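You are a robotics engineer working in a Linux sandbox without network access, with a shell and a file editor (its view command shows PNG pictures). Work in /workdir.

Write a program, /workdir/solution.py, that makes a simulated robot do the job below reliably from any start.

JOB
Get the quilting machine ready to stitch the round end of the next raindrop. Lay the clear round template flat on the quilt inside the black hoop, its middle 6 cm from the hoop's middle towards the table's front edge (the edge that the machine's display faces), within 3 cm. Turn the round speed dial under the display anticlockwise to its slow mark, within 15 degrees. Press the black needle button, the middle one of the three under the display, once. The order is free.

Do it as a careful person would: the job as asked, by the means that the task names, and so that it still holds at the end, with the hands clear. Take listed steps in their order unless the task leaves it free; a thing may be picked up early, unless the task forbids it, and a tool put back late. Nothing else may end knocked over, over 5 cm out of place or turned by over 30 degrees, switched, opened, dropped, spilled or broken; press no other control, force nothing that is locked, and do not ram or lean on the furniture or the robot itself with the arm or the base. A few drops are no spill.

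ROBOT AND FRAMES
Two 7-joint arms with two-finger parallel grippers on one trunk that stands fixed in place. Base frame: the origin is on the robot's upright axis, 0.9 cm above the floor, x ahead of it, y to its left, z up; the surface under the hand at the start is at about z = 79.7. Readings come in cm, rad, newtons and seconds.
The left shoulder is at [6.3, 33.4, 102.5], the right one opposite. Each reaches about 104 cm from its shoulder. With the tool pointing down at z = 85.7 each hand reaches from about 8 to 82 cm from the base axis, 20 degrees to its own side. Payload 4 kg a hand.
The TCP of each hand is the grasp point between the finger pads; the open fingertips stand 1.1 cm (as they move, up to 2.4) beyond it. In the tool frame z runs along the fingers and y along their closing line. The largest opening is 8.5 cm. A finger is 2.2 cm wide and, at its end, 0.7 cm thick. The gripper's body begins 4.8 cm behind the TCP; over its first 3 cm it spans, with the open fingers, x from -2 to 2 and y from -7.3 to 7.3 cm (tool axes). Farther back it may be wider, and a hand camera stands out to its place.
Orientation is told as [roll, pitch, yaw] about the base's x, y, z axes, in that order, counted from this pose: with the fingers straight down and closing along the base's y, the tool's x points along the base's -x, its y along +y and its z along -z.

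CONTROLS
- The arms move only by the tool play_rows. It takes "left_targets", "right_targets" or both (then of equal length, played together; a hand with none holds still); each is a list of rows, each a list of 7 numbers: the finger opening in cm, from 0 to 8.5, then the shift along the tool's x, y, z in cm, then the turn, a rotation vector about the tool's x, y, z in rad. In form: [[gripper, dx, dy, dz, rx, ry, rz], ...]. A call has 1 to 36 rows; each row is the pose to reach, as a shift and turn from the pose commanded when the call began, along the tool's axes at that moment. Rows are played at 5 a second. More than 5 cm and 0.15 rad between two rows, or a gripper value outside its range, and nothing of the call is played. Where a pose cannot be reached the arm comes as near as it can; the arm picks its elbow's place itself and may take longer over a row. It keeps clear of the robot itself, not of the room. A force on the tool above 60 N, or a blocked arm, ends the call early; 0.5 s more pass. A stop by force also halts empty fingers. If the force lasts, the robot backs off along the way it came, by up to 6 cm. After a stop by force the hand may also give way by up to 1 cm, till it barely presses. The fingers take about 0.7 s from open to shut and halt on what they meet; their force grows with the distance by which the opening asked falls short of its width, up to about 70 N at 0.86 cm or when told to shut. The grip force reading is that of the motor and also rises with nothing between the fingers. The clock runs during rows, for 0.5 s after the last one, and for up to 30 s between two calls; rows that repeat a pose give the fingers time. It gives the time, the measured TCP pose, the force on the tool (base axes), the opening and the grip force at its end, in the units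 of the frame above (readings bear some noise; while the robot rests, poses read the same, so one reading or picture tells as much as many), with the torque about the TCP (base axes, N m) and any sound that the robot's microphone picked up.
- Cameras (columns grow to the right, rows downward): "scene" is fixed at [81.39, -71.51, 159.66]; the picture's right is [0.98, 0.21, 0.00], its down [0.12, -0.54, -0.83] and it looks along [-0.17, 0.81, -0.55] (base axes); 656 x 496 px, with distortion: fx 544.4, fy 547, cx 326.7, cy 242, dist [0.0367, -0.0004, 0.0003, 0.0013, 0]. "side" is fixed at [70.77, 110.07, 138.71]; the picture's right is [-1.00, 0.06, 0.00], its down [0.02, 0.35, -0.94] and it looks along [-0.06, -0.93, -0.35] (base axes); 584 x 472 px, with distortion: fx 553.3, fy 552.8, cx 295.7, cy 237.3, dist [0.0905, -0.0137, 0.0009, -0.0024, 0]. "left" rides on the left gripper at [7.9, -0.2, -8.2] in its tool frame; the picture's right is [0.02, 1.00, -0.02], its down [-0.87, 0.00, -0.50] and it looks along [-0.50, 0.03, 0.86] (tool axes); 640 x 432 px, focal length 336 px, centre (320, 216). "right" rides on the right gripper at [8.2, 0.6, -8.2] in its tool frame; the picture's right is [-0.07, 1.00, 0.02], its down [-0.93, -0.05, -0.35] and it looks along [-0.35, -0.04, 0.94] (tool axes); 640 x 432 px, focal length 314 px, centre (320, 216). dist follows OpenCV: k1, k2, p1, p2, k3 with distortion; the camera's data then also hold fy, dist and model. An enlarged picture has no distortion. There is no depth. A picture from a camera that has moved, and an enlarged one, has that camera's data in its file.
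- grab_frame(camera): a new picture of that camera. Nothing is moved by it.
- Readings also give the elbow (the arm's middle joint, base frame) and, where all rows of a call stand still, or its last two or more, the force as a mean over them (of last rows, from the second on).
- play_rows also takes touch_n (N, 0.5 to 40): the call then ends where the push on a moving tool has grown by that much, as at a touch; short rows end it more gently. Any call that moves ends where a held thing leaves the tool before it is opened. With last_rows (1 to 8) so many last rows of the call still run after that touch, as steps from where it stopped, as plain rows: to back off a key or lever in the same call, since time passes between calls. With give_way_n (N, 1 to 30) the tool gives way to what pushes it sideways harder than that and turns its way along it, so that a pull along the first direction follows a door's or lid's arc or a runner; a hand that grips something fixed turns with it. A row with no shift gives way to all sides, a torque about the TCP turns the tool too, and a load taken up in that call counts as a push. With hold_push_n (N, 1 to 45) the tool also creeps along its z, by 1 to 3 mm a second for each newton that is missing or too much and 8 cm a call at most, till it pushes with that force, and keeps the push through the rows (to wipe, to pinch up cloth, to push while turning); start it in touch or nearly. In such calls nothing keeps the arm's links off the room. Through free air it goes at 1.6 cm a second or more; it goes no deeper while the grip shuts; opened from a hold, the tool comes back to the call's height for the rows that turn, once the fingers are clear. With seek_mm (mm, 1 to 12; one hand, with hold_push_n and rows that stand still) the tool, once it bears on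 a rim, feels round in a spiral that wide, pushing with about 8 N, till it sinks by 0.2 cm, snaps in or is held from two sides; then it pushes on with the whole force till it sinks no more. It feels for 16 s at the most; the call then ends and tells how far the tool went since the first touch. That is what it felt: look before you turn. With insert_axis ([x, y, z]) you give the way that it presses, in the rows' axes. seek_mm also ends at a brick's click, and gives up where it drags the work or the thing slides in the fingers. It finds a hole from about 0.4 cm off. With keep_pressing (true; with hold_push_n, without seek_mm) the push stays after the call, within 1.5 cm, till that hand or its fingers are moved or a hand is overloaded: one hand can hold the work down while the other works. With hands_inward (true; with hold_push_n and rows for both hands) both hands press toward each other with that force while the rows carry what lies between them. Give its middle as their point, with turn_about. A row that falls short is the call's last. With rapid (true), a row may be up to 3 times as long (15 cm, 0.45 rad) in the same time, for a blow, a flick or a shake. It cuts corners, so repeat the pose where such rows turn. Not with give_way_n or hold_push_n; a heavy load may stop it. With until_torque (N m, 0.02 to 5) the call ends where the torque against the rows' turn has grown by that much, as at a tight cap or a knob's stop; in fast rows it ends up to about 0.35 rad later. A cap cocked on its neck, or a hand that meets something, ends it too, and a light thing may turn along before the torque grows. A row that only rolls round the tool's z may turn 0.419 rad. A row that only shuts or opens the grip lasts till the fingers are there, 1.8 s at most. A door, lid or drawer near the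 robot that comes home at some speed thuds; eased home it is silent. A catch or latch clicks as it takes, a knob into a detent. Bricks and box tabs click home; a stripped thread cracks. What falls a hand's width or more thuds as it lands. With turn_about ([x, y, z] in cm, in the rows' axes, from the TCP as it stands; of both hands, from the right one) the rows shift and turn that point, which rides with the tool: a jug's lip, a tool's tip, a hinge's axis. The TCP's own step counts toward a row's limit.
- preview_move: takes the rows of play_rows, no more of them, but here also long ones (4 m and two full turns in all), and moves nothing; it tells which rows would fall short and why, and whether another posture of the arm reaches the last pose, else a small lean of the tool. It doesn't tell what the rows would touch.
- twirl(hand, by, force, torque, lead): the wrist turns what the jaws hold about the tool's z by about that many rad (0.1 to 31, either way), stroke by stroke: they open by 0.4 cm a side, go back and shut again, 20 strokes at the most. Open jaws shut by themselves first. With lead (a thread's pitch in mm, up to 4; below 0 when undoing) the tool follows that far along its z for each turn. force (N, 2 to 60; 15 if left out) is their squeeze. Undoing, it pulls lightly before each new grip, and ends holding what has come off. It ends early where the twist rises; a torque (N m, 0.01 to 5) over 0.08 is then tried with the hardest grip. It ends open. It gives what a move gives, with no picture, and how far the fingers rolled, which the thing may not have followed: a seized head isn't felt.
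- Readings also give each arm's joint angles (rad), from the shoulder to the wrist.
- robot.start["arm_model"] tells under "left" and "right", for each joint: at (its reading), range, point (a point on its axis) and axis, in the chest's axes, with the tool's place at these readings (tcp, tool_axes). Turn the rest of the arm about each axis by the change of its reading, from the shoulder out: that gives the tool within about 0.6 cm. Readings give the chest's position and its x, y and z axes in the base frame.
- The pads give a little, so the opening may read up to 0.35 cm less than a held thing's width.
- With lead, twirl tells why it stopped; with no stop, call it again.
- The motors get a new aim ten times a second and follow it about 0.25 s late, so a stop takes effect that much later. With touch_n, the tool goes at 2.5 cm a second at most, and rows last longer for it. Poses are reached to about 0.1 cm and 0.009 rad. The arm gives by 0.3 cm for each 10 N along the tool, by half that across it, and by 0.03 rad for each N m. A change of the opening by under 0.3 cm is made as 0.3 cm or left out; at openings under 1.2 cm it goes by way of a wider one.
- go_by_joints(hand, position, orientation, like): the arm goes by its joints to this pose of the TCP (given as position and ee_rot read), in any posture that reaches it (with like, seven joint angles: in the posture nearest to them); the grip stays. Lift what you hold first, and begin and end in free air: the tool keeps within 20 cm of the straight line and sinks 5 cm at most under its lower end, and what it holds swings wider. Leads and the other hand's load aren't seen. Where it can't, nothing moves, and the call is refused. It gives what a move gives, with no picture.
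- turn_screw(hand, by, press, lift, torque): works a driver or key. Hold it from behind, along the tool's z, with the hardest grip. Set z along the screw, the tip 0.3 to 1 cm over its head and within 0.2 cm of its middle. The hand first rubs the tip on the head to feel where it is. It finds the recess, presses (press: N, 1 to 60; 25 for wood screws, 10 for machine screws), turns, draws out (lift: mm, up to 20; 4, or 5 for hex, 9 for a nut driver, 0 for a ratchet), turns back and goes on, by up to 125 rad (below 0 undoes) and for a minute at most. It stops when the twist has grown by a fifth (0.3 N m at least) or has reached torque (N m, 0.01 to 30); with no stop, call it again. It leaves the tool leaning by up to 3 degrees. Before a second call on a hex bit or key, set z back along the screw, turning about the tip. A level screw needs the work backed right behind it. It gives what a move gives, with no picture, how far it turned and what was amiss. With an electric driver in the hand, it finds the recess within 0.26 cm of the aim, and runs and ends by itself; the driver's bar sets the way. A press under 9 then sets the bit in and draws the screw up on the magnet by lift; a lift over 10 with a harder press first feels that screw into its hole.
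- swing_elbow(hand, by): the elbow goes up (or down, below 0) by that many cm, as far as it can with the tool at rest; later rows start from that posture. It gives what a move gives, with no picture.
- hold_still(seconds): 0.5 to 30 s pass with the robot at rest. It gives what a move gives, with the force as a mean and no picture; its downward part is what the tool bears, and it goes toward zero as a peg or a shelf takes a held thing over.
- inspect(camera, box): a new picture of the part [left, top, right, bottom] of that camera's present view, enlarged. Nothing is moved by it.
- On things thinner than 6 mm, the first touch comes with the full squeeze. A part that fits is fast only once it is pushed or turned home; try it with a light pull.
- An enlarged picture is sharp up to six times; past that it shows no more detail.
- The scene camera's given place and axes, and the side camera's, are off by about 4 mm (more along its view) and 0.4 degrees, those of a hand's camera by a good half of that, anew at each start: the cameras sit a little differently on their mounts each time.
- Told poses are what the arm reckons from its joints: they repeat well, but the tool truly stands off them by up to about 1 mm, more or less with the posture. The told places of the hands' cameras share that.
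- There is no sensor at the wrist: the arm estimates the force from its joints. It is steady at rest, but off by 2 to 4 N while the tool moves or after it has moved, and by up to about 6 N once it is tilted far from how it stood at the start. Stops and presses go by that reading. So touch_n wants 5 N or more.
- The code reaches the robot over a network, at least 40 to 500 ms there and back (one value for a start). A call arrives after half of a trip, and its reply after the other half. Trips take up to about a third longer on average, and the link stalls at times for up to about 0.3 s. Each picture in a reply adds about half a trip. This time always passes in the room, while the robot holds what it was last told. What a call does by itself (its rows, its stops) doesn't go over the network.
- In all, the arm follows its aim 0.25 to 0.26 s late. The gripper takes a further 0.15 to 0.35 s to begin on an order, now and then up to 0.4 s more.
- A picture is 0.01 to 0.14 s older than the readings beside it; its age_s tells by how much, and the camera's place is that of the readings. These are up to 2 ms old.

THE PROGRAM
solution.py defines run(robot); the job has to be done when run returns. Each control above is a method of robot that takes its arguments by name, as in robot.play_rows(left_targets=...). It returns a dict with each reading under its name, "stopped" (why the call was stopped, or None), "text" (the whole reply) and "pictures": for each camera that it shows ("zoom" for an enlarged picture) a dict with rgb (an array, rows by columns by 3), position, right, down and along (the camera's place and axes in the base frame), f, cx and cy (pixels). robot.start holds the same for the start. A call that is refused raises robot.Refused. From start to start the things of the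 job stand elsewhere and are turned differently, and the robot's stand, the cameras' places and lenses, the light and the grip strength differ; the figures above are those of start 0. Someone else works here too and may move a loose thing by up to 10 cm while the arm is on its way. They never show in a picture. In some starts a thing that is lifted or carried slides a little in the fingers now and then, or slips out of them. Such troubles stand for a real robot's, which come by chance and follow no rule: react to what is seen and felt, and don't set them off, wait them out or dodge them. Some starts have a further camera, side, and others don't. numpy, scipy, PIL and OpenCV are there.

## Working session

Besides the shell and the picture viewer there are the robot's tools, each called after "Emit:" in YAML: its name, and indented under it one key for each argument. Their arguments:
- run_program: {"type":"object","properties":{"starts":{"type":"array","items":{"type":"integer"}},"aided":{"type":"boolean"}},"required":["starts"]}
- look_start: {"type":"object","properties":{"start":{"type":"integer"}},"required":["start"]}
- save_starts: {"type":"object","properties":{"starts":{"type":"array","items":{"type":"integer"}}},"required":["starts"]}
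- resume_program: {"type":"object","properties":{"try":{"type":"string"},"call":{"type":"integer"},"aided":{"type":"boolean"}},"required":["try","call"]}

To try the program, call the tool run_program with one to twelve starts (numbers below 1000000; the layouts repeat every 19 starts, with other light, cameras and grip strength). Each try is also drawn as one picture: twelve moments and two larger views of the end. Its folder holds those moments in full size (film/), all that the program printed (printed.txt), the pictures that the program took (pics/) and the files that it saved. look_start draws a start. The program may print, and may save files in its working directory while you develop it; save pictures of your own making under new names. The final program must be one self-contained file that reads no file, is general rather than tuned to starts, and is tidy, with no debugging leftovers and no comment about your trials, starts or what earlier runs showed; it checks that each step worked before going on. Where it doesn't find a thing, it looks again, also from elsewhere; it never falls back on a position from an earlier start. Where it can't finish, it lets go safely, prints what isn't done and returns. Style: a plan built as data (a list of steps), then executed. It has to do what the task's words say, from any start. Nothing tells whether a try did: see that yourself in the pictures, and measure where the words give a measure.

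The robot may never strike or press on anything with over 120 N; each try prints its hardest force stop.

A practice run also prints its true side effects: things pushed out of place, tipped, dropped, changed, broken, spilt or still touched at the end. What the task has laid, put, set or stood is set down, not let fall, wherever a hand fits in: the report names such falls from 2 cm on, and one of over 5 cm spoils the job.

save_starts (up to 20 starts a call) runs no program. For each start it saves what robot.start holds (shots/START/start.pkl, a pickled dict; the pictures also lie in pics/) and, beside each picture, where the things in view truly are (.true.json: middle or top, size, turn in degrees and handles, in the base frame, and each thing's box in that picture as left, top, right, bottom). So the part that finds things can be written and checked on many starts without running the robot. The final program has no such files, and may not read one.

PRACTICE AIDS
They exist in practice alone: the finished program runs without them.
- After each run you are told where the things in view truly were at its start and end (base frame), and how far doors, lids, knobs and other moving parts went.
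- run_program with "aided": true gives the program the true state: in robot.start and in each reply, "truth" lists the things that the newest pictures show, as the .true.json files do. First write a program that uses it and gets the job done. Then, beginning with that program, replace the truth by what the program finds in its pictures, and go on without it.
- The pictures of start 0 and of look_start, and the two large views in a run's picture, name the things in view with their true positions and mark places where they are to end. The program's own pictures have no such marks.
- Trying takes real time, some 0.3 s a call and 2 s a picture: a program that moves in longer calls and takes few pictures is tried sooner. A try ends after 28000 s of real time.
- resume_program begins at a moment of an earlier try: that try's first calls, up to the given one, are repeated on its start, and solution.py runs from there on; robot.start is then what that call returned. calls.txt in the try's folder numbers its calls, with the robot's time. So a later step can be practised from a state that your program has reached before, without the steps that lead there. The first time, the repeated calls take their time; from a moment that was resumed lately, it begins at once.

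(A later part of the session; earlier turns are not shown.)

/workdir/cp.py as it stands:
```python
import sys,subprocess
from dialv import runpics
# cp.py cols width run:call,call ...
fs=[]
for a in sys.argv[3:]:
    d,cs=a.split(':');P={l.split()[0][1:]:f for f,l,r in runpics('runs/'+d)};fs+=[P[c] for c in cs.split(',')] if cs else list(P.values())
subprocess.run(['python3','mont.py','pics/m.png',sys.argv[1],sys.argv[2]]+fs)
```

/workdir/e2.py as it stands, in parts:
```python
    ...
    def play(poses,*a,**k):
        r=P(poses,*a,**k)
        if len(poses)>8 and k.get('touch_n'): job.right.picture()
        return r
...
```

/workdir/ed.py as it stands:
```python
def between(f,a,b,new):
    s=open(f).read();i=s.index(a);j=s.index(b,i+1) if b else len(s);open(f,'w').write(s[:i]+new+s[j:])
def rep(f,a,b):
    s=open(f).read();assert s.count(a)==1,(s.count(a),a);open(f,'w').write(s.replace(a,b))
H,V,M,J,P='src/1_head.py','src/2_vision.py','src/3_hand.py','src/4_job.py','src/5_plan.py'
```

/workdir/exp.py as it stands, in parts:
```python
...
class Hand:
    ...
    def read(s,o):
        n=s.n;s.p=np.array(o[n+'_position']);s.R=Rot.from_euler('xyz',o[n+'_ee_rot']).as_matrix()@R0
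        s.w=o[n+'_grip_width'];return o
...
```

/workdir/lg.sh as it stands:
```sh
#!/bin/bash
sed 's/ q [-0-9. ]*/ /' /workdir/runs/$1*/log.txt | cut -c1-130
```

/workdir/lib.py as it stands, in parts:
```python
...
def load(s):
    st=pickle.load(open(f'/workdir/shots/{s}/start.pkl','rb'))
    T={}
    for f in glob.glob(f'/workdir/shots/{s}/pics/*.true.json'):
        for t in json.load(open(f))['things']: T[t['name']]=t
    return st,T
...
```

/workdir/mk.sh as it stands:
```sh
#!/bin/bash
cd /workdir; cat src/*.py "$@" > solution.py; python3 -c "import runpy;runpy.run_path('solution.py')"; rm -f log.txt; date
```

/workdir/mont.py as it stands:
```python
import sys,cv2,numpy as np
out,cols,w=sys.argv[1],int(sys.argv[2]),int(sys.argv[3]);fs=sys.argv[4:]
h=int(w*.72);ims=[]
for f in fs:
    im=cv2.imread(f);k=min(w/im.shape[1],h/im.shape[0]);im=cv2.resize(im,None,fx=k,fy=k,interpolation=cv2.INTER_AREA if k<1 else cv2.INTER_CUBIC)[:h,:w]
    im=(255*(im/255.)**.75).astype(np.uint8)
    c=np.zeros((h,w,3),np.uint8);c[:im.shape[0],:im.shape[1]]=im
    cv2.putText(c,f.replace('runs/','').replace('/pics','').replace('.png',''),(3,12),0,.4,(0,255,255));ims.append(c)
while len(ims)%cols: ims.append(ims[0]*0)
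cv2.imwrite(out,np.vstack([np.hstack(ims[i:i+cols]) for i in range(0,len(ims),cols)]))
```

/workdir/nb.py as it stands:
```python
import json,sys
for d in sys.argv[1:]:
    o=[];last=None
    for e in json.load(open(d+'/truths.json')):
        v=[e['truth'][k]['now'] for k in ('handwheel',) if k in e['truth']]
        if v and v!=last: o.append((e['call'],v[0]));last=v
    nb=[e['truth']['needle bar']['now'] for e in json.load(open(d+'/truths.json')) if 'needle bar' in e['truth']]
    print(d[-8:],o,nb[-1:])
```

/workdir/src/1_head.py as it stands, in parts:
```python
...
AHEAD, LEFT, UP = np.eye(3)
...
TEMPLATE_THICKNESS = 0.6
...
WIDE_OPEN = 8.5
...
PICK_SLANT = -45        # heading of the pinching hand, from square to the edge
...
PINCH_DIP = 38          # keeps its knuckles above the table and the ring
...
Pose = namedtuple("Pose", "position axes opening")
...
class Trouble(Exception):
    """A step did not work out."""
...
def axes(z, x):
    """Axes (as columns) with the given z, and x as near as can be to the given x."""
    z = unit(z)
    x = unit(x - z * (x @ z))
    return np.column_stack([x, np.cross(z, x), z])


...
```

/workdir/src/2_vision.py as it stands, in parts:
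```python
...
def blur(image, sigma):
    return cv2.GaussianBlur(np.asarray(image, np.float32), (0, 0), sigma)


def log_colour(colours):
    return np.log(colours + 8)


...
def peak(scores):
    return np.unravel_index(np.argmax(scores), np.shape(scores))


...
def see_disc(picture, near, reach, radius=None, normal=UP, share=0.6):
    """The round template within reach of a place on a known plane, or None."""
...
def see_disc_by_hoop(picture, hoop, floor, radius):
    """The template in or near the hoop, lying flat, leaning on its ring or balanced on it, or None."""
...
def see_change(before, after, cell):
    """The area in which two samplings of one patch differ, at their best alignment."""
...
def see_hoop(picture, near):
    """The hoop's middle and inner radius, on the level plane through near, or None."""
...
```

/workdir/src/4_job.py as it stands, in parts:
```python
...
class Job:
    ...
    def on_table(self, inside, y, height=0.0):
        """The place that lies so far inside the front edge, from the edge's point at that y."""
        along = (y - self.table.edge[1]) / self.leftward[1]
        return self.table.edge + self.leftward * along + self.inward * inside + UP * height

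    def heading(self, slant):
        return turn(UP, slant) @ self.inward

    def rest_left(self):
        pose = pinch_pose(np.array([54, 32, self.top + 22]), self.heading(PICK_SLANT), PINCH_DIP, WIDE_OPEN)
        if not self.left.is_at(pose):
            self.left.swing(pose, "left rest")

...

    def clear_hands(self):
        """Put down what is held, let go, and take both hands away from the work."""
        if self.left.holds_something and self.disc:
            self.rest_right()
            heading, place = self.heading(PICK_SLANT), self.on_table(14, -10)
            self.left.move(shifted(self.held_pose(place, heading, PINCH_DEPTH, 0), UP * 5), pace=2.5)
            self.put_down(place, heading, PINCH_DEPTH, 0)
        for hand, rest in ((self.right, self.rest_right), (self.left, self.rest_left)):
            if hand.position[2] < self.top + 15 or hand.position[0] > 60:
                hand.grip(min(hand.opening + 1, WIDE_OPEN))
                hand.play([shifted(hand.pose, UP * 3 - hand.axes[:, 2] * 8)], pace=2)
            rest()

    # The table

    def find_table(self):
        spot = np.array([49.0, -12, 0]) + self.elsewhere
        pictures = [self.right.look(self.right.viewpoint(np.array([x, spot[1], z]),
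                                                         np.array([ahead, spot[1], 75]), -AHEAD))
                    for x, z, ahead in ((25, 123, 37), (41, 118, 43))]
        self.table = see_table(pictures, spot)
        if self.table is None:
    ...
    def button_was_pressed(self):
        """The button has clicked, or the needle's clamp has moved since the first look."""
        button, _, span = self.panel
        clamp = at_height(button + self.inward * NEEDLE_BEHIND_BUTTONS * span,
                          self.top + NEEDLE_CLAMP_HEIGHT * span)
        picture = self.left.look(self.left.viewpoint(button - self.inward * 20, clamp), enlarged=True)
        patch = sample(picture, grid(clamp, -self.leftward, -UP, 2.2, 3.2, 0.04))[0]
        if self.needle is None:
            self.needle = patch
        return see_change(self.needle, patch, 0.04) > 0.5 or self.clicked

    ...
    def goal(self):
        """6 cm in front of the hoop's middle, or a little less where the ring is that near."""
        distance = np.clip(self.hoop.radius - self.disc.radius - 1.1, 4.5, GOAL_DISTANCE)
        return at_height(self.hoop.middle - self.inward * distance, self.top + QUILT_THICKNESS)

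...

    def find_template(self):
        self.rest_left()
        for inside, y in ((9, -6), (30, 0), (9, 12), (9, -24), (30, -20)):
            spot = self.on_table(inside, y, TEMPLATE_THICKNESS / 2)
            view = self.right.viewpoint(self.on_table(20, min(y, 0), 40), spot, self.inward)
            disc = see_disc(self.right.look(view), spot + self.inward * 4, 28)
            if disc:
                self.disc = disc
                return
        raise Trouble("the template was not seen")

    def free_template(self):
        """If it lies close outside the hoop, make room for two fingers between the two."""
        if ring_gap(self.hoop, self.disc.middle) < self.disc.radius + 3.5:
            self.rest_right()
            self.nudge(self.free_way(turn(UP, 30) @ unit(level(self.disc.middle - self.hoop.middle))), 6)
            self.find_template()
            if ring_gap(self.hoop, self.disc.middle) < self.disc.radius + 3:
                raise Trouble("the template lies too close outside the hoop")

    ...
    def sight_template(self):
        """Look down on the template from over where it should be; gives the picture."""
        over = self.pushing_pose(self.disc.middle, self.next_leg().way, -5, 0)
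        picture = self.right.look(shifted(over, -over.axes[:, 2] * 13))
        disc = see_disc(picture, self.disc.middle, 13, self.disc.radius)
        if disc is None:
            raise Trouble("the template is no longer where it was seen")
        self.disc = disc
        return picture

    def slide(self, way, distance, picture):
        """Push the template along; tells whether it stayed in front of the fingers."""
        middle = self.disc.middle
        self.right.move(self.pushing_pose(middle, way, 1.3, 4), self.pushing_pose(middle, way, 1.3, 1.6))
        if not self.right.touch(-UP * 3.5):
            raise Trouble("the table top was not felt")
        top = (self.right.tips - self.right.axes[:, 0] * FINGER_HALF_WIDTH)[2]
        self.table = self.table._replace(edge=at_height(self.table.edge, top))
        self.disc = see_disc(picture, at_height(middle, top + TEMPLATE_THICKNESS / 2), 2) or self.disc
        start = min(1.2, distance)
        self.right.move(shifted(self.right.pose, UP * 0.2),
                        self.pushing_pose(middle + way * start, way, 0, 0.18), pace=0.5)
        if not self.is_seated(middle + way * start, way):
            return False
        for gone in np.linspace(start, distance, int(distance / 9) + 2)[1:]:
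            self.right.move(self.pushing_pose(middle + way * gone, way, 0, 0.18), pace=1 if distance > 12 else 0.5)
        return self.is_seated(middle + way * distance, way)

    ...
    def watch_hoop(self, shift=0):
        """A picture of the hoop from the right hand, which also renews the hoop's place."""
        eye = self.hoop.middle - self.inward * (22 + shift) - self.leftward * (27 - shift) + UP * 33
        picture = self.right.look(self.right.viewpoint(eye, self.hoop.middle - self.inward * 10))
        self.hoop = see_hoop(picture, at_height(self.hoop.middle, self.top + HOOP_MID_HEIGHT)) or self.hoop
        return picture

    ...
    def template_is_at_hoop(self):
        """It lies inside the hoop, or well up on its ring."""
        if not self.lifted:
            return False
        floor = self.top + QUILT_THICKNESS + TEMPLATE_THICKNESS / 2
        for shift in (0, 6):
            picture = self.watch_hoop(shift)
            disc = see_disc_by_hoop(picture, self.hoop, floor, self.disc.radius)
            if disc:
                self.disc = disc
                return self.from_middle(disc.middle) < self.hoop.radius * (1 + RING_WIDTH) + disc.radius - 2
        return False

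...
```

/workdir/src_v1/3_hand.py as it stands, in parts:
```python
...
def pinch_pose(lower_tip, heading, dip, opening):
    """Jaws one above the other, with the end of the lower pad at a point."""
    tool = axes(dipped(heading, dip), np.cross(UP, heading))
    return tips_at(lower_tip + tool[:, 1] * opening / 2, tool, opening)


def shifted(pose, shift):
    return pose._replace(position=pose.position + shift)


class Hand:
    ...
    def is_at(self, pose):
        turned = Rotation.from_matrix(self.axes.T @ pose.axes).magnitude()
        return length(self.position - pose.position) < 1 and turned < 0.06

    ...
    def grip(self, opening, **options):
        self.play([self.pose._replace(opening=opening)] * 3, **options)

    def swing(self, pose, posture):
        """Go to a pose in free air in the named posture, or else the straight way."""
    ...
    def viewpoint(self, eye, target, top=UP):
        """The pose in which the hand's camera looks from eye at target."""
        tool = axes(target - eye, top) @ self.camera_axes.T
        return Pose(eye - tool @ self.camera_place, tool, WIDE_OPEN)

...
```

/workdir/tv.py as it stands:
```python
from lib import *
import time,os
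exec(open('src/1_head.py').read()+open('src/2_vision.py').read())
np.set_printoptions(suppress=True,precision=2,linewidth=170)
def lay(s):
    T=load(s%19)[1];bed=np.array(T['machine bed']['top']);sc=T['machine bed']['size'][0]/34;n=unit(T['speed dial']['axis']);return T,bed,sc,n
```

Emit:
run_program:
  starts: [75,76,77,81,83,84]
  aided: true

```text
start 75: the program ran to its end; ended at 194 s after 105 calls; force stops 0; side effects: none; picture: runs/031_start75/film.png
truly, at the start (base frame, cm): round quilting template middle [53.3, 11.1, 70.3], turned -118.0 degrees; machine bed top [91.5, 16.8, 70.0], turned -87.0 degrees; speed dial middle [84.9, 16.5, 90.7], turned to 70.0 degrees (shut 0.0, open 140.0); needle up and down button middle [85.6, 16.5, 95.8], slid to -0.0 (shut 0.0, open 0.2)
truly, at the end (base frame, cm): round quilting template middle [85.1, 15.9, 70.7], turned -136.0 degrees; machine bed top [91.5, 16.8, 70.0], turned -87.0 degrees; speed dial middle [84.9, 16.5, 90.7], turned to 0.6 degrees (shut 0.0, open 140.0); needle up and down button middle [85.6, 16.5, 95.8], slid to -0.0 (shut 0.0, open 0.2); start and stop button middle [85.4, 19.6, 95.8], slid to -0.0 (shut 0.0, open 0.2); machine lamp button middle [85.7, 13.4, 95.8], slid to -0.0 (shut 0.0, open 0.2); machine power switch middle [93.2, 20.2, 94.5], turned to 7.0 degrees (shut -7.0, open 7.0); thread tension dial middle [93.1, 13.3, 91.7], turned to 70.0 degrees (shut 0.0, open 140.0); foot lifter lever middle [96.8, 20.8, 89.0], turned to -0.0 degrees (shut 0.0, open 50.0); needle bar middle [91.6, 16.8, 77.1], slid to 2.94 (shut 0.0, open 3.0); quilting foot middle [91.4, 17.8, 74.1], slid to -0.0 (shut 0.0, open 0.8); quilting hoop middle [89.9,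 16.2, 72.1], turned -87.0 degrees
truly, parts that move: speed dial turns from 0 (shut) to 140 (open) degrees: 70 at the start, 0.6 to 70 on the way, 0.6 at the end; needle up and down button slides from 0 (shut) to 2 (open) mm: -0 at the start, -0 to -0 on the way, -0 at the end; machine lamp button slides from 0 (shut) to 2 (open) mm: -0 at the start, -0 to -0 on the way, -0 at the end; start and stop button slides from 0 (shut) to 2 (open) mm: -0 at the start, -0 to -0 on the way, -0 at the end; thread tension dial turns from 0 (shut) to 140 (open) degrees: 70 at the start, 70 to 70 on the way, 70 at the end; machine power switch turns from -7 (shut) to 7 (open) degrees: 7 at the start, 7 to 7 on the way, 7 at the end; foot lifter lever turns from 0 (shut) to 50 (open) degrees: -0 at the start, -0 to -0 on the way, -0 at the end; needle bar slides from 0 (shut) to 30 (open) mm: -0 at the start, -0 to 29.4 on the way, 29.4 at the end

start 76: the program ran to its end; ended at 206 s after 129 calls; force stops 0; side effects: none; picture: runs/031_start76/film.png
truly, at the start (base frame, cm): round quilting template middle [41.6, 7.5, 80.0], turned 164.0 degrees; machine bed top [93.6, 18.1, 79.7], turned -88.0 degrees; speed dial middle [86.0, 17.7, 103.4], turned to 70.0 degrees (shut 0.0, open 140.0); needle up and down button middle [86.7, 17.8, 109.2], slid to -0.0 (shut 0.0, open 0.2)
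truly, at the end (base frame, cm): round quilting template middle [40.2, -22.2, 80.0], turned 168.0 degrees; machine bed top [93.6, 18.1, 79.7], turned -88.0 degrees; speed dial middle [86.0, 17.7, 103.4], turned to 0.2 degrees (shut 0.0, open 140.0); needle up and down button middle [86.7, 17.8, 109.2], slid to -0.0 (shut 0.0, open 0.2); start and stop button middle [86.6, 21.4, 109.2], slid to -0.0 (shut 0.0, open 0.2); machine lamp button middle [86.9, 14.2, 109.2], slid to -0.0 (shut 0.0, open 0.2); thread tension dial middle [95.3, 14.0, 104.6], turned to 70.0 degrees (shut 0.0, open 140.0); needle bar middle [93.7, 18.1, 87.7], slid to 3.38 (shut 0.0, open 3.4)
truly, parts that move: speed dial turns from 0 (shut) to 140 (open) degrees: 70 at the start, 0.2 to 70 on the way, 0.2 at the end; needle up and down button slides from 0 (shut) to 2 (open) mm: -0 at the start, -0 to -0 on the way, -0 at the end; machine lamp button slides from 0 (shut) to 2 (open) mm: -0 at the start, -0 to -0 on the way, -0 at the end; start and stop button slides from 0 (shut) to 2 (open) mm: -0 at the start, -0 to -0 on the way, -0 at the end; thread tension dial turns from 0 (shut) to 140 (open) degrees: 70 at the start, 70 to 70 on the way, 70 at the end; quilting foot slides from 0 (shut) to 10 (open) mm: -0 at the start, -0 to -0 on the way, -0 at the end; needle bar slides from 0 (shut) to 34 (open) mm: -0 at the start, -0 to 33.8 on the way, 33.8 at the end; handwheel turns from 0 (shut) to 360 (open) degrees: 0 at the start, 0 to 179.2 on the way, 179.2 at the end
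While trying to lay the template in the hoop: the template is no longer where it was seen
While trying to lay the template in the hoop: the template was not seen
While trying to lay the template in the hoop: the template was not seen
While trying to lay the template in the hoop: the template was not seen
While trying to lay the template in the hoop: the template was not seen
While trying to lay the template in the hoop: the template was not seen
Not done: lay the template in the hoop
Not done: get the template flat on its place

start 77: the program ran to its end; ended at 200 s after 95 calls; force stops 0; side effects: none; picture: runs/031_start77/film.png
truly, at the start (base frame, cm): round quilting template middle [44.9, -5.9, 73.7], turned 142.0 degrees; machine bed top [93.2, 16.0, 73.4], turned -84.0 degrees; speed dial middle [86.3, 15.2, 95.2], turned to 70.0 degrees (shut 0.0, open 140.0); needle up and down button middle [86.9, 15.3, 100.5], slid to -0.0 (shut 0.0, open 0.2)
truly, at the end (base frame, cm): round quilting template middle [84.9, 15.3, 74.0], turned 127.0 degrees; machine bed top [93.2, 16.0, 73.4], turned -84.0 degrees; speed dial middle [86.3, 15.2, 95.2], turned to 0.4 degrees (shut 0.0, open 140.0); needle up and down button middle [86.9, 15.3, 100.5], slid to -0.0 (shut 0.0, open 0.2); start and stop button middle [86.6, 18.6, 100.5], slid to -0.0 (shut 0.0, open 0.2); machine lamp button middle [87.3, 12.0, 100.5], slid to -0.0 (shut 0.0, open 0.2); machine power switch middle [94.7, 19.7, 99.1], turned to 7.0 degrees (shut -7.0, open 7.0); thread tension dial middle [95.1, 12.4, 96.2], turned to 70.0 degrees (shut 0.0, open 140.0); foot lifter lever middle [98.4, 20.5, 93.3], turned to -0.0 degrees (shut 0.0, open 50.0);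 needle bar middle [93.3, 16.0, 80.8], slid to 3.1 (shut 0.0, open 3.1)
truly, parts that move: speed dial turns from 0 (shut) to 140 (open) degrees: 70 at the start, 0.4 to 70 on the way, 0.4 at the end; needle up and down button slides from 0 (shut) to 2 (open) mm: -0 at the start, -0 to -0 on the way, -0 at the end; machine lamp button slides from 0 (shut) to 2 (open) mm: -0 at the start, -0 to -0 on the way, -0 at the end; start and stop button slides from 0 (shut) to 2 (open) mm: -0 at the start, -0 to -0 on the way, -0 at the end; thread tension dial turns from 0 (shut) to 140 (open) degrees: 70 at the start, 70 to 70 on the way, 70 at the end; machine power switch turns from -7 (shut) to 7 (open) degrees: 7 at the start, 7 to 7 on the way, 7 at the end; foot lifter lever turns from 0 (shut) to 50 (open) degrees: -0 at the start, -0 to -0 on the way, -0 at the end; quilting foot slides from 0 (shut) to 9 (open) mm: -0 at the start, -0 to -0 on the way, -0 at the end

start 81: the program ran to its end; ended at 215 s after 105 calls; force stops 0; side effects: none; picture: runs/031_start81/film.png
truly, at the start (base frame, cm): round quilting template middle [48.1, 3.7, 80.8], turned -101.0 degrees; machine bed top [95.2, 5.2, 80.5], turned -95.0 degrees; speed dial middle [87.7, 5.8, 104.0], turned to 70.0 degrees (shut 0.0, open 140.0); needle up and down button middle [88.4, 5.8, 109.8], slid to -0.0 (shut 0.0, open 0.2)
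truly, at the end (base frame, cm): round quilting template middle [87.7, 5.6, 81.2], turned -124.0 degrees; machine bed top [95.2, 5.2, 80.5], turned -95.0 degrees; speed dial middle [87.7, 5.8, 104.0], turned to 0.3 degrees (shut 0.0, open 140.0); needle up and down button middle [88.4, 5.8, 109.8], slid to -0.0 (shut 0.0, open 0.2); start and stop button middle [88.7, 9.3, 109.8], slid to -0.0 (shut 0.0, open 0.2); machine lamp button middle [88.1, 2.2, 109.8], slid to -0.0 (shut 0.0, open 0.2)
truly, parts that move: speed dial turns from 0 (shut) to 140 (open) degrees: 70 at the start, 0.3 to 70 on the way, 0.3 at the end; needle up and down button slides from 0 (shut) to 2 (open) mm: -0 at the start, -0 to -0 on the way, -0 at the end; machine lamp button slides from 0 (shut) to 2 (open) mm: -0 at the start, -0 to -0 on the way, -0 at the end; start and stop button slides from 0 (shut) to 2 (open) mm: -0 at the start, -0 to -0 on the way, -0 at the end; thread tension dial turns from 0 (shut) to 140 (open) degrees: 70 at the start, 70 to 70 on the way, 70 at the end; machine power switch turns from -7 (shut) to 7 (open) degrees: 7 at the start, 7 to 7 on the way, 7 at the end; foot lifter lever turns from 0 (shut) to 50 (open) degrees: -0 at the start, -0 to -0 on the way, -0 at the end; quilting foot slides from 0 (shut) to 9 (open) mm: -0 at the start, -0 to -0 on the way, -0 at the end

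start 83: the program ran to its end; ended at 185 s after 96 calls; force stops 0; side effects: none; picture: runs/031_start83/film.png
truly, at the start (base frame, cm): round quilting template middle [54.3, -13.0, 79.1], turned -83.0 degrees; machine bed top [94.3, -0.4, 78.8], turned -95.0 degrees; speed dial middle [86.9, 0.2, 101.7], turned to 70.0 degrees (shut 0.0, open 140.0); needle up and down button middle [87.7, 0.1, 107.4], slid to -0.0 (shut 0.0, open 0.2)
truly, at the end (base frame, cm): round quilting template middle [85.7, 0.2, 79.5], turned -103.0 degrees; machine bed top [94.3, -0.4, 78.8], turned -95.0 degrees; speed dial middle [86.9, 0.2, 101.7], turned to 0.3 degrees (shut 0.0, open 140.0); needle up and down button middle [87.7, 0.1, 107.4], slid to -0.0 (shut 0.0, open 0.2); purple clip jaw middle [78.5, 52.4, 79.9], turned to -0.0 degrees (shut 0.0, open 29.0); binding clip middle [78.5, 52.4, 79.2], turned -112.0 degrees; start and stop button middle [88.0, 3.6, 107.4], slid to -0.0 (shut 0.0, open 0.2)
truly, parts that move: speed dial turns from 0 (shut) to 140 (open) degrees: 70 at the start, 0.3 to 70.1 on the way, 0.3 at the end; needle up and down button slides from 0 (shut) to 2 (open) mm: -0 at the start, -0 to -0 on the way, -0 at the end; machine lamp button slides from 0 (shut) to 2 (open) mm: -0 at the start, -0 to -0 on the way, -0 at the end; start and stop button slides from 0 (shut) to 2 (open) mm: -0 at the start, -0 to -0 on the way, -0 at the end; machine power switch turns from -7 (shut) to 7 (open) degrees: 7 at the start, 7 to 7 on the way, 7 at the end; thread tension dial turns from 0 (shut) to 140 (open) degrees: 70 at the start, 70 to 70 on the way, 70 at the end; foot lifter lever turns from 0 (shut) to 50 (open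) degrees: -0 at the start, -0 to -0 on the way, -0 at the end; quilting foot slides from 0 (shut) to 9 (open) mm: -0 at the start, -0 to -0 on the way, -0 at the end

start 84: the program ran to its end; ended at 200 s after 105 calls; force stops 0; side effects: none; picture: runs/031_start84/film.png
truly, at the start (base frame, cm): round quilting template middle [44.9, 6.1, 79.8], turned 105.0 degrees; machine bed top [89.3, 16.8, 79.6], turned -87.0 degrees; speed dial middle [81.8, 16.4, 102.8], turned to 70.0 degrees (shut 0.0, open 140.0); needle up and down button middle [82.6, 16.4, 108.5], slid to -0.0 (shut 0.0, open 0.2)
truly, at the end (base frame, cm): round quilting template middle [80.6, 16.1, 80.2], turned 86.0 degrees; machine bed top [89.3, 16.8, 79.6], turned -87.0 degrees; speed dial middle [81.8, 16.4, 102.8], turned to 1.0 degrees (shut 0.0, open 140.0); needle up and down button middle [82.6, 16.4, 108.5], slid to -0.0 (shut 0.0, open 0.2); start and stop button middle [82.4, 20.0, 108.5], slid to -0.0 (shut 0.0, open 0.2); machine lamp button middle [82.8, 12.9, 108.5], slid to -0.0 (shut 0.0, open 0.2); machine power switch middle [91.1, 20.7, 107.0], turned to 7.0 degrees (shut -7.0, open 7.0); thread tension dial middle [91.1, 12.9, 103.9], turned to 70.0 degrees (shut 0.0, open 140.0); needle bar middle [89.4, 16.9, 87.5], slid to 3.3 (shut 0.0, open 3.3); foot lifter lever middle [95.1, 21.4, 100.8], turned to -0.0 degrees (shut 0.0, open 50.0); quilting foot middle [89.1, 18.0, 84.1], slid to -0.0 (shut 0.0, open 0.9); quilting hoop middle [87.2, 16.3, 81.8], turned -87.0 degrees
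truly, parts that move: speed dial turns from 0 (shut) to 140 (open) degrees: 70 at the start, 1 to 70.1 on the way, 1 at the end; needle up and down button slides from 0 (shut) to 2 (open) mm: -0 at the start, -0 to -0 on the way, -0 at the end; machine lamp button slides from 0 (shut) to 2 (open) mm: -0 at the start, -0 to -0 on the way, -0 at the end; start and stop button slides from 0 (shut) to 2 (open) mm: -0 at the start, -0 to -0 on the way, -0 at the end; thread tension dial turns from 0 (shut) to 140 (open) degrees: 70 at the start, 70 to 70 on the way, 70 at the end; machine power switch turns from -7 (shut) to 7 (open) degrees: 7 at the start, 7 to 7 on the way, 7 at the end; foot lifter lever turns from 0 (shut) to 50 (open) degrees: -0 at the start, -0 to -0 on the way, -0 at the end; needle bar slides from 0 (shut) to 33 (open) mm: -0 at the start, -0 to 33 on the way, 33 at the end
```

```bash
cd /workdir && python3 nb.py runs/026*; for d in runs/026*; do echo $d $(grep -E "see_change|heard" $d/log.txt | sed 's/.*see_change//; s/ pl .*heard//'); done; ls runs/026_start75
```

```text
runs/026*Traceback (most recent call last):
  File "/workdir/nb.py", line 4, in <module>
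    for e in json.load(open(d+'/truths.json')):
                       ~~~~^^^^^^^^^^^^^^^^^^
FileNotFoundError: [Errno 2] No such file or directory: 'runs/026*/truths.json'
grep: runs/026*/log.txt: No such file or directory
ls: cannot access 'runs/026_start75': No such file or directory
```

```bash
cd /workdir && python3 nb.py runs/031*; for d in runs/031*; do echo $d $(grep -E "see_change|heard" $d/log.txt | sed 's/.*see_change//; s/ pl .*heard//'); done; python3 - <<'E'
import glob,numpy as np,cv2
cols=[np.vstack([np.load(d+'/needle%d.npy'%k) for k in (0,2)]) for d in sorted(glob.glob('runs/031*'))]
im=np.hstack(cols).clip(0,255).astype(np.uint8)[...,::-1];cv2.imwrite('pics/n.png',cv2.resize(im,None,fx=1.6,fy=1.6))
E
./lg.sh 031_start76 | sed -n '58,100p' | grep -E "pic|see_"
```

```text
_start75 [(11, 0.0), (35, 179.1)] [2.94]
_start76 [(13, 0.0), (35, 179.2)] [3.38]
_start77 [(13, 0.0), (35, 179.2)] [3.1]
_start81 [(13, 0.0), (35, 179.2)] [3.35]
_start83 [(13, 0.0), (35, 179.2)] [3.27]
_start84 [(11, 0.0), (35, 179.2)] [3.3]
runs/031_start75 0.00 1.37 #32: click 2.47 #42: click
runs/031_start76 0.00 1.04 #32: click 4.34 #41: click
runs/031_start77 0.00 0.97 #32: click 4.98 #41: click
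runs/031_start81 0.00 0.64 #32: click 5.59 #41: click
runs/031_start83 0.00 1.09 #32: click 3.96 #42: click
runs/031_start84 0.00 1.28 #32: click 3.26 #41: click
#50 pic right [41.6, 7.5, 80.0] 0
    > see_disc ([41.46, 7.69, 79.7] 5.04 [0.0, 0.0, 1.0])
#52 pic right [41.6, 7.5, 80.0] 0
    > see_disc ([41.6, 7.13, 79.7] 5.13 [0.0, 0.0, 1.0])
    > see_disc ([41.61, 7.25, 80.01] 5.06 [0.0, 0.0, 1.0])
#56 pic right [41.6, 5.9, 80.0] 0
    > see_rim_towards True
#59 pic right [40.8, -7.7, 80.0] 0
    > see_rim_towards True
#62 pic right [40.8, -7.7, 80.0] 0
    > see_disc ([40.74, -8.03, 80.01] 5.15 [0.0, 0.0, 1.0])
    > see_disc ([40.73, -8.02, 80.02] 5.14 [0.0, 0.0, 1.0])
#66 pic right [40.7, -9.1, 80.0] 0
    > see_rim_towards True
#69 pic right [40.2, -22.2, 80.0] 0
    > see_rim_towards True
#72 pic right [40.2, -22.2, 80.0] 0
    > see_disc None
#76 pic right [40.2, -22.2, 80.0] 0
    > see_disc None
#78 pic right [40.2, -22.2, 80.0] 0
    > see_disc None
#80 pic right [40.2, -22.2, 80.0] 0
```

View /workdir/pics/n.png

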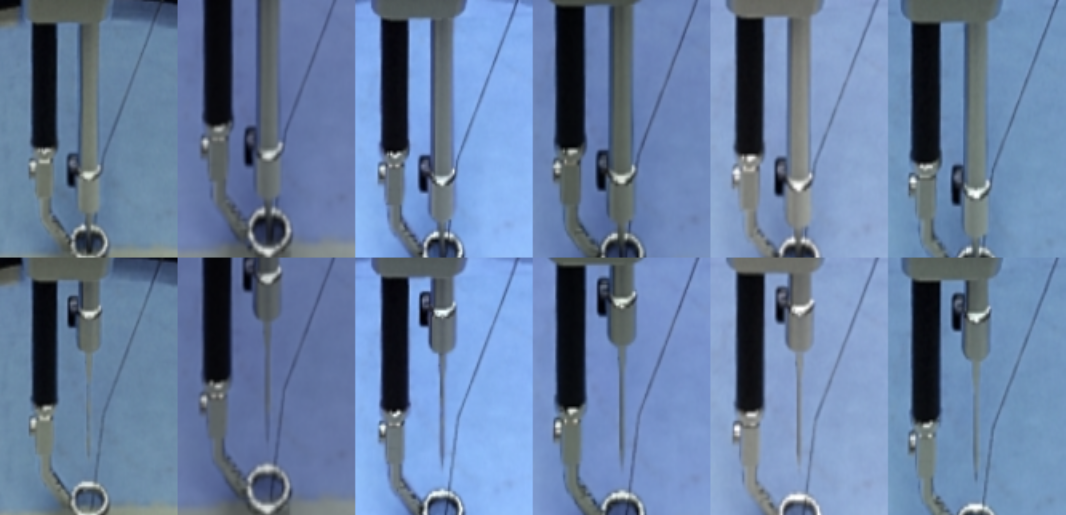

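```bash
cd /workdir && cat > /tmp/e.py <<'E'
from ed import *
between(V,'def see_change','def see_hoop(','''def see_change(before, after, cell):
    """The area in which two samplings of one patch differ, at their best alignment."""
    before, after = (blur(logs, 1.5) - blur(logs, 30) for logs in (log_colour(before), log_colour(after)))
    before = before[8:-8, 8:-8]
    row, col = peak(-cv2.matchTemplate(after, before, cv2.TM_SQDIFF))
    after = after[row:row + before.shape[0], col:col + before.shape[1]]
    slack = np.ones((5, 5), np.uint8)
    change = np.maximum(before - cv2.dilate(after, slack), cv2.erode(after, slack) - before)
    return np.sum(change.max(2) > 0.12) * cell ** 2


''')
E
python3 -c "exec(open('/tmp/e.py').read())"; python3 - <<'E'
from dialv import *
for d in sorted(glob.glob('runs/031*')):
    p=[np.load(d+'/needle%d.npy'%k).astype(np.float32) for k in range(3)];print(d,see_change(p[0],p[1],.04),see_change(p[0],p[2],.04))
E
python3 cp.py 3 520 031_start76:50,62,69,72,76,78
```

```text
runs/031_start75 0.0128 2.088
runs/031_start76 0.032 2.7696
runs/031_start77 0.0752 2.6224000000000003
runs/031_start81 0.0048000000000000004 2.9104
runs/031_start83 0.0 2.3440000000000003
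runs/031_start84 0.019200000000000002 2.472
```

View /workdir/pics/m.png

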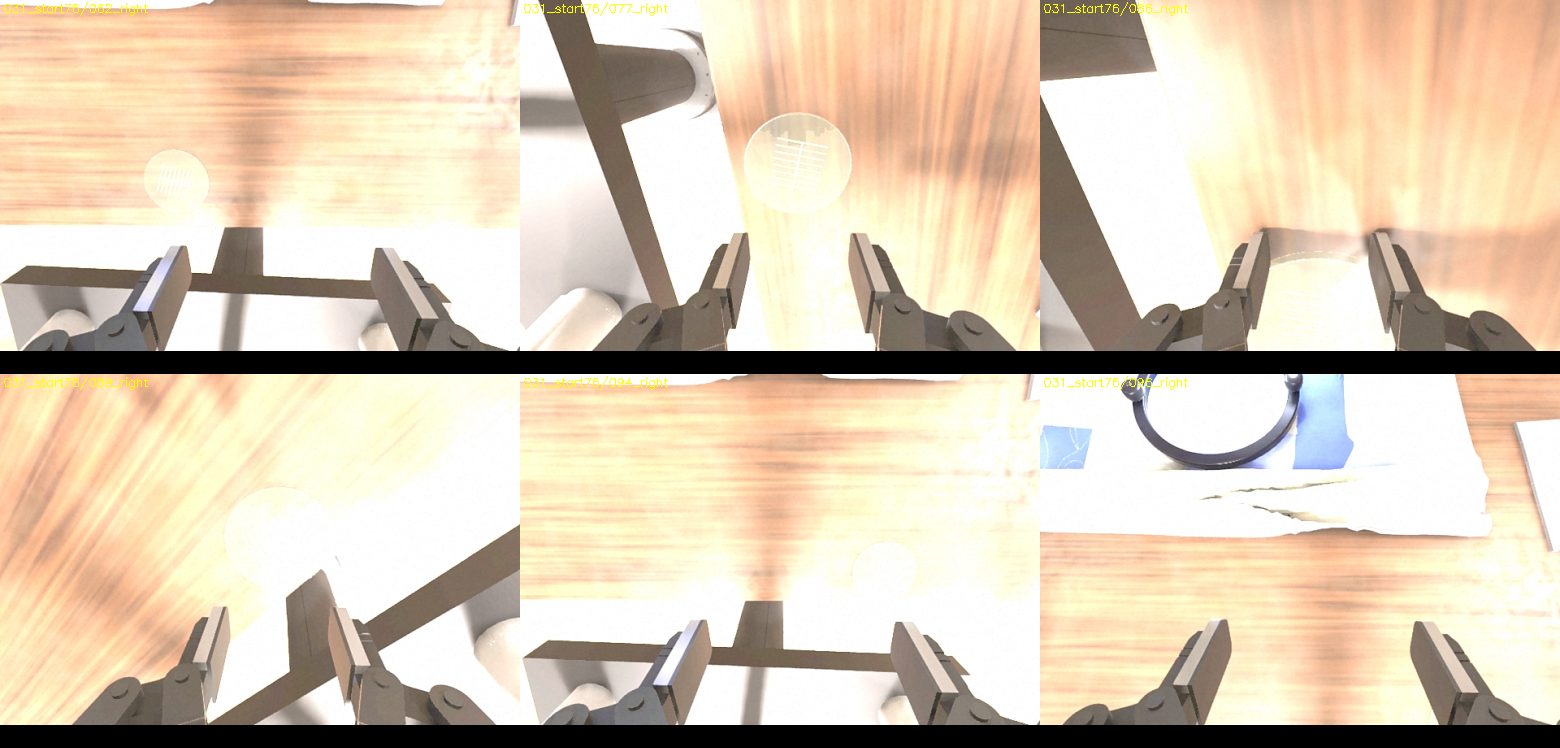

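```bash
cd /workdir && cat > /tmp/e.py <<'E'
from ed import *
rep(J,'''patch, 0.04) > 0.5 or''','''patch, 0.04) > 0.8 or''')
between(J,'    def rest_left(self):','    def clear_hands','''    def rest(self, hand, pose, posture):
        """Let go and back off if the hand is near the work, then swing it to that pose."""
        if hand.position[2] < self.top + 15 or hand.position[0] > 60:
            if hand.asked_opening < WIDE_OPEN:
                hand.grip(min(hand.opening + 1, WIDE_OPEN))
            hand.play([shifted(hand.pose, UP * 3 - hand.axes[:, 2] * 8)], pace=2)
        if not hand.is_at(pose):
            hand.swing(pose, posture)

    def rest_left(self):
        pose = pinch_pose(np.array([54, 32, self.top + 22]), self.heading(PICK_SLANT), PINCH_DIP, WIDE_OPEN)
        self.rest(self.left, pose, "left rest")

    def rest_right(self):
        pose = Pose(np.array([42, -30, self.top + 25]), axes(-UP, self.inward), WIDE_OPEN)
        self.rest(self.right, pose, "right down")

''')
between(J,'        for hand, rest in ((self.right','    # The table','''        self.rest_right()
        self.rest_left()

''')
between(J,'    def find_template','    def free_template','''    def look_from_right(self, place):
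        eye = self.on_table(20, min(place[1], 0), 40)
        return self.right.look(self.right.viewpoint(eye, place, self.inward))

    def look_from_left(self, place):
        self.rest_left()
        eye = self.on_table(20, place[1] + 24, 28)
        picture = self.left.look(self.left.viewpoint(eye, place, self.inward))
        self.rest_left()
        return picture

    def find_template(self):
        self.rest_left()
        right, left = self.look_from_right, self.look_from_left
        for look, inside, y in ((right, 9, -6), (right, 30, 0), (right, 9, 12), (right, 30, -20),
                                (right, 9, -24), (left, 15, -12), (left, 15, 8)):
            spot = self.on_table(inside, y, TEMPLATE_THICKNESS / 2)
            disc = see_disc(look(spot), spot + self.inward * 4, 28)
            if disc:
                self.disc = disc
                return
        raise Trouble("the template was not seen")

''')
between(J,'''        picture = self.right.look(shifted(over''','    def slide(self','''        for look in (lambda _: self.right.look(shifted(over, -over.axes[:, 2] * 13)), self.look_from_left):
            picture = look(self.disc.middle)
            disc = see_disc(picture, self.disc.middle, 13, self.disc.radius)
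            if disc:
                self.disc = disc
                return picture
        raise Trouble("the template is no longer where it was seen")

''')
rep(J,'''        for shift in (0, 6):
            picture = self.watch_hoop(shift)
            disc = see_disc_by_hoop(picture, self.hoop, floor, self.disc.radius)
''','''        for look in (self.watch_hoop, lambda: self.watch_hoop(6), lambda: self.look_from_left(self.goal())):
            disc = see_disc_by_hoop(look(), self.hoop, floor, self.disc.radius)
''')
E
python3 -c "exec(open('/tmp/e.py').read())"; ./mk.sh devlog.py; ./lg.sh 025_start82 | sed -n '/left the tool/,+14p' | cut -c1-110; ./lg.sh 025_start82 | grep -B6 'left the tool' | cut -c1-90
```

```text
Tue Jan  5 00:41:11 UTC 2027
#82 pl l 154.3 p 54.7 -9.2 83.5 f 3 0 1 w 0.0 stopped in row 10 (left hand): the held thing left the tool; the
#83 pl r 155.5 p 64.1 -14.2 97.6 f 1 1 2 w 8.5 
#84 pl r 157.1 p 60.8 -21.0 103.2 f 1 1 1 w 8.5 
#85 go r 162.0 p 42.0 -30.0 98.3 f -1 -0 -2 w 8.5 
#86 pl l 163.7 p 54.6 -9.2 83.5 f 3 0 1 w 1.01 
#87 pl l 165.5 p 50.5 -4.3 91.4 f 3 -2 1 w 1.01 
#88 go l 170.4 p 55.3 30.8 99.4 f 2 -1 0 w 1.01 
#89 pl l 171.9 p 55.2 30.7 99.3 f 4 -0 2 w 8.5 
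#90 pl r 175.4 p 64.2 -14.8 97.8 f 1 0 1 w 8.5 
#91 pic right [53.6, -14.0, 73.5] 0
    > see_hoop ([83.97, 6.82, 74.47] 11.15)
    > see_disc_by_hoop None
#92 pl r 178.1 p 59.3 -10.0 97.6 f -1 0 2 w 8.5 
#93 pic right [53.6, -14.0, 73.5] 0
    > see_hoop ([83.91, 6.93, 74.47] 11.16)
#77 pl l 144.0 p 31.0 -17.2 79.0 f 2 1 1 w 0.55 
#78 pl r 146.0 p 43.2 -28.9 89.7 f -0 2 -0 w 5.03 
#79 pl l 147.6 p 36.0 -17.3 79.8 f 2 -1 1 w 0.55 
#80 pl r 151.8 p 64.1 -14.3 97.6 f 1 1 1 w 8.5 
#81 pic right [38.6, -19.3, 77.3] 38
    > see_hoop ([83.98, 6.93, 74.47] 11.19)
#82 pl l 154.3 p 54.7 -9.2 83.5 f 3 0 1 w 0.0 stopped in row 10 (left hand): the held thin
```

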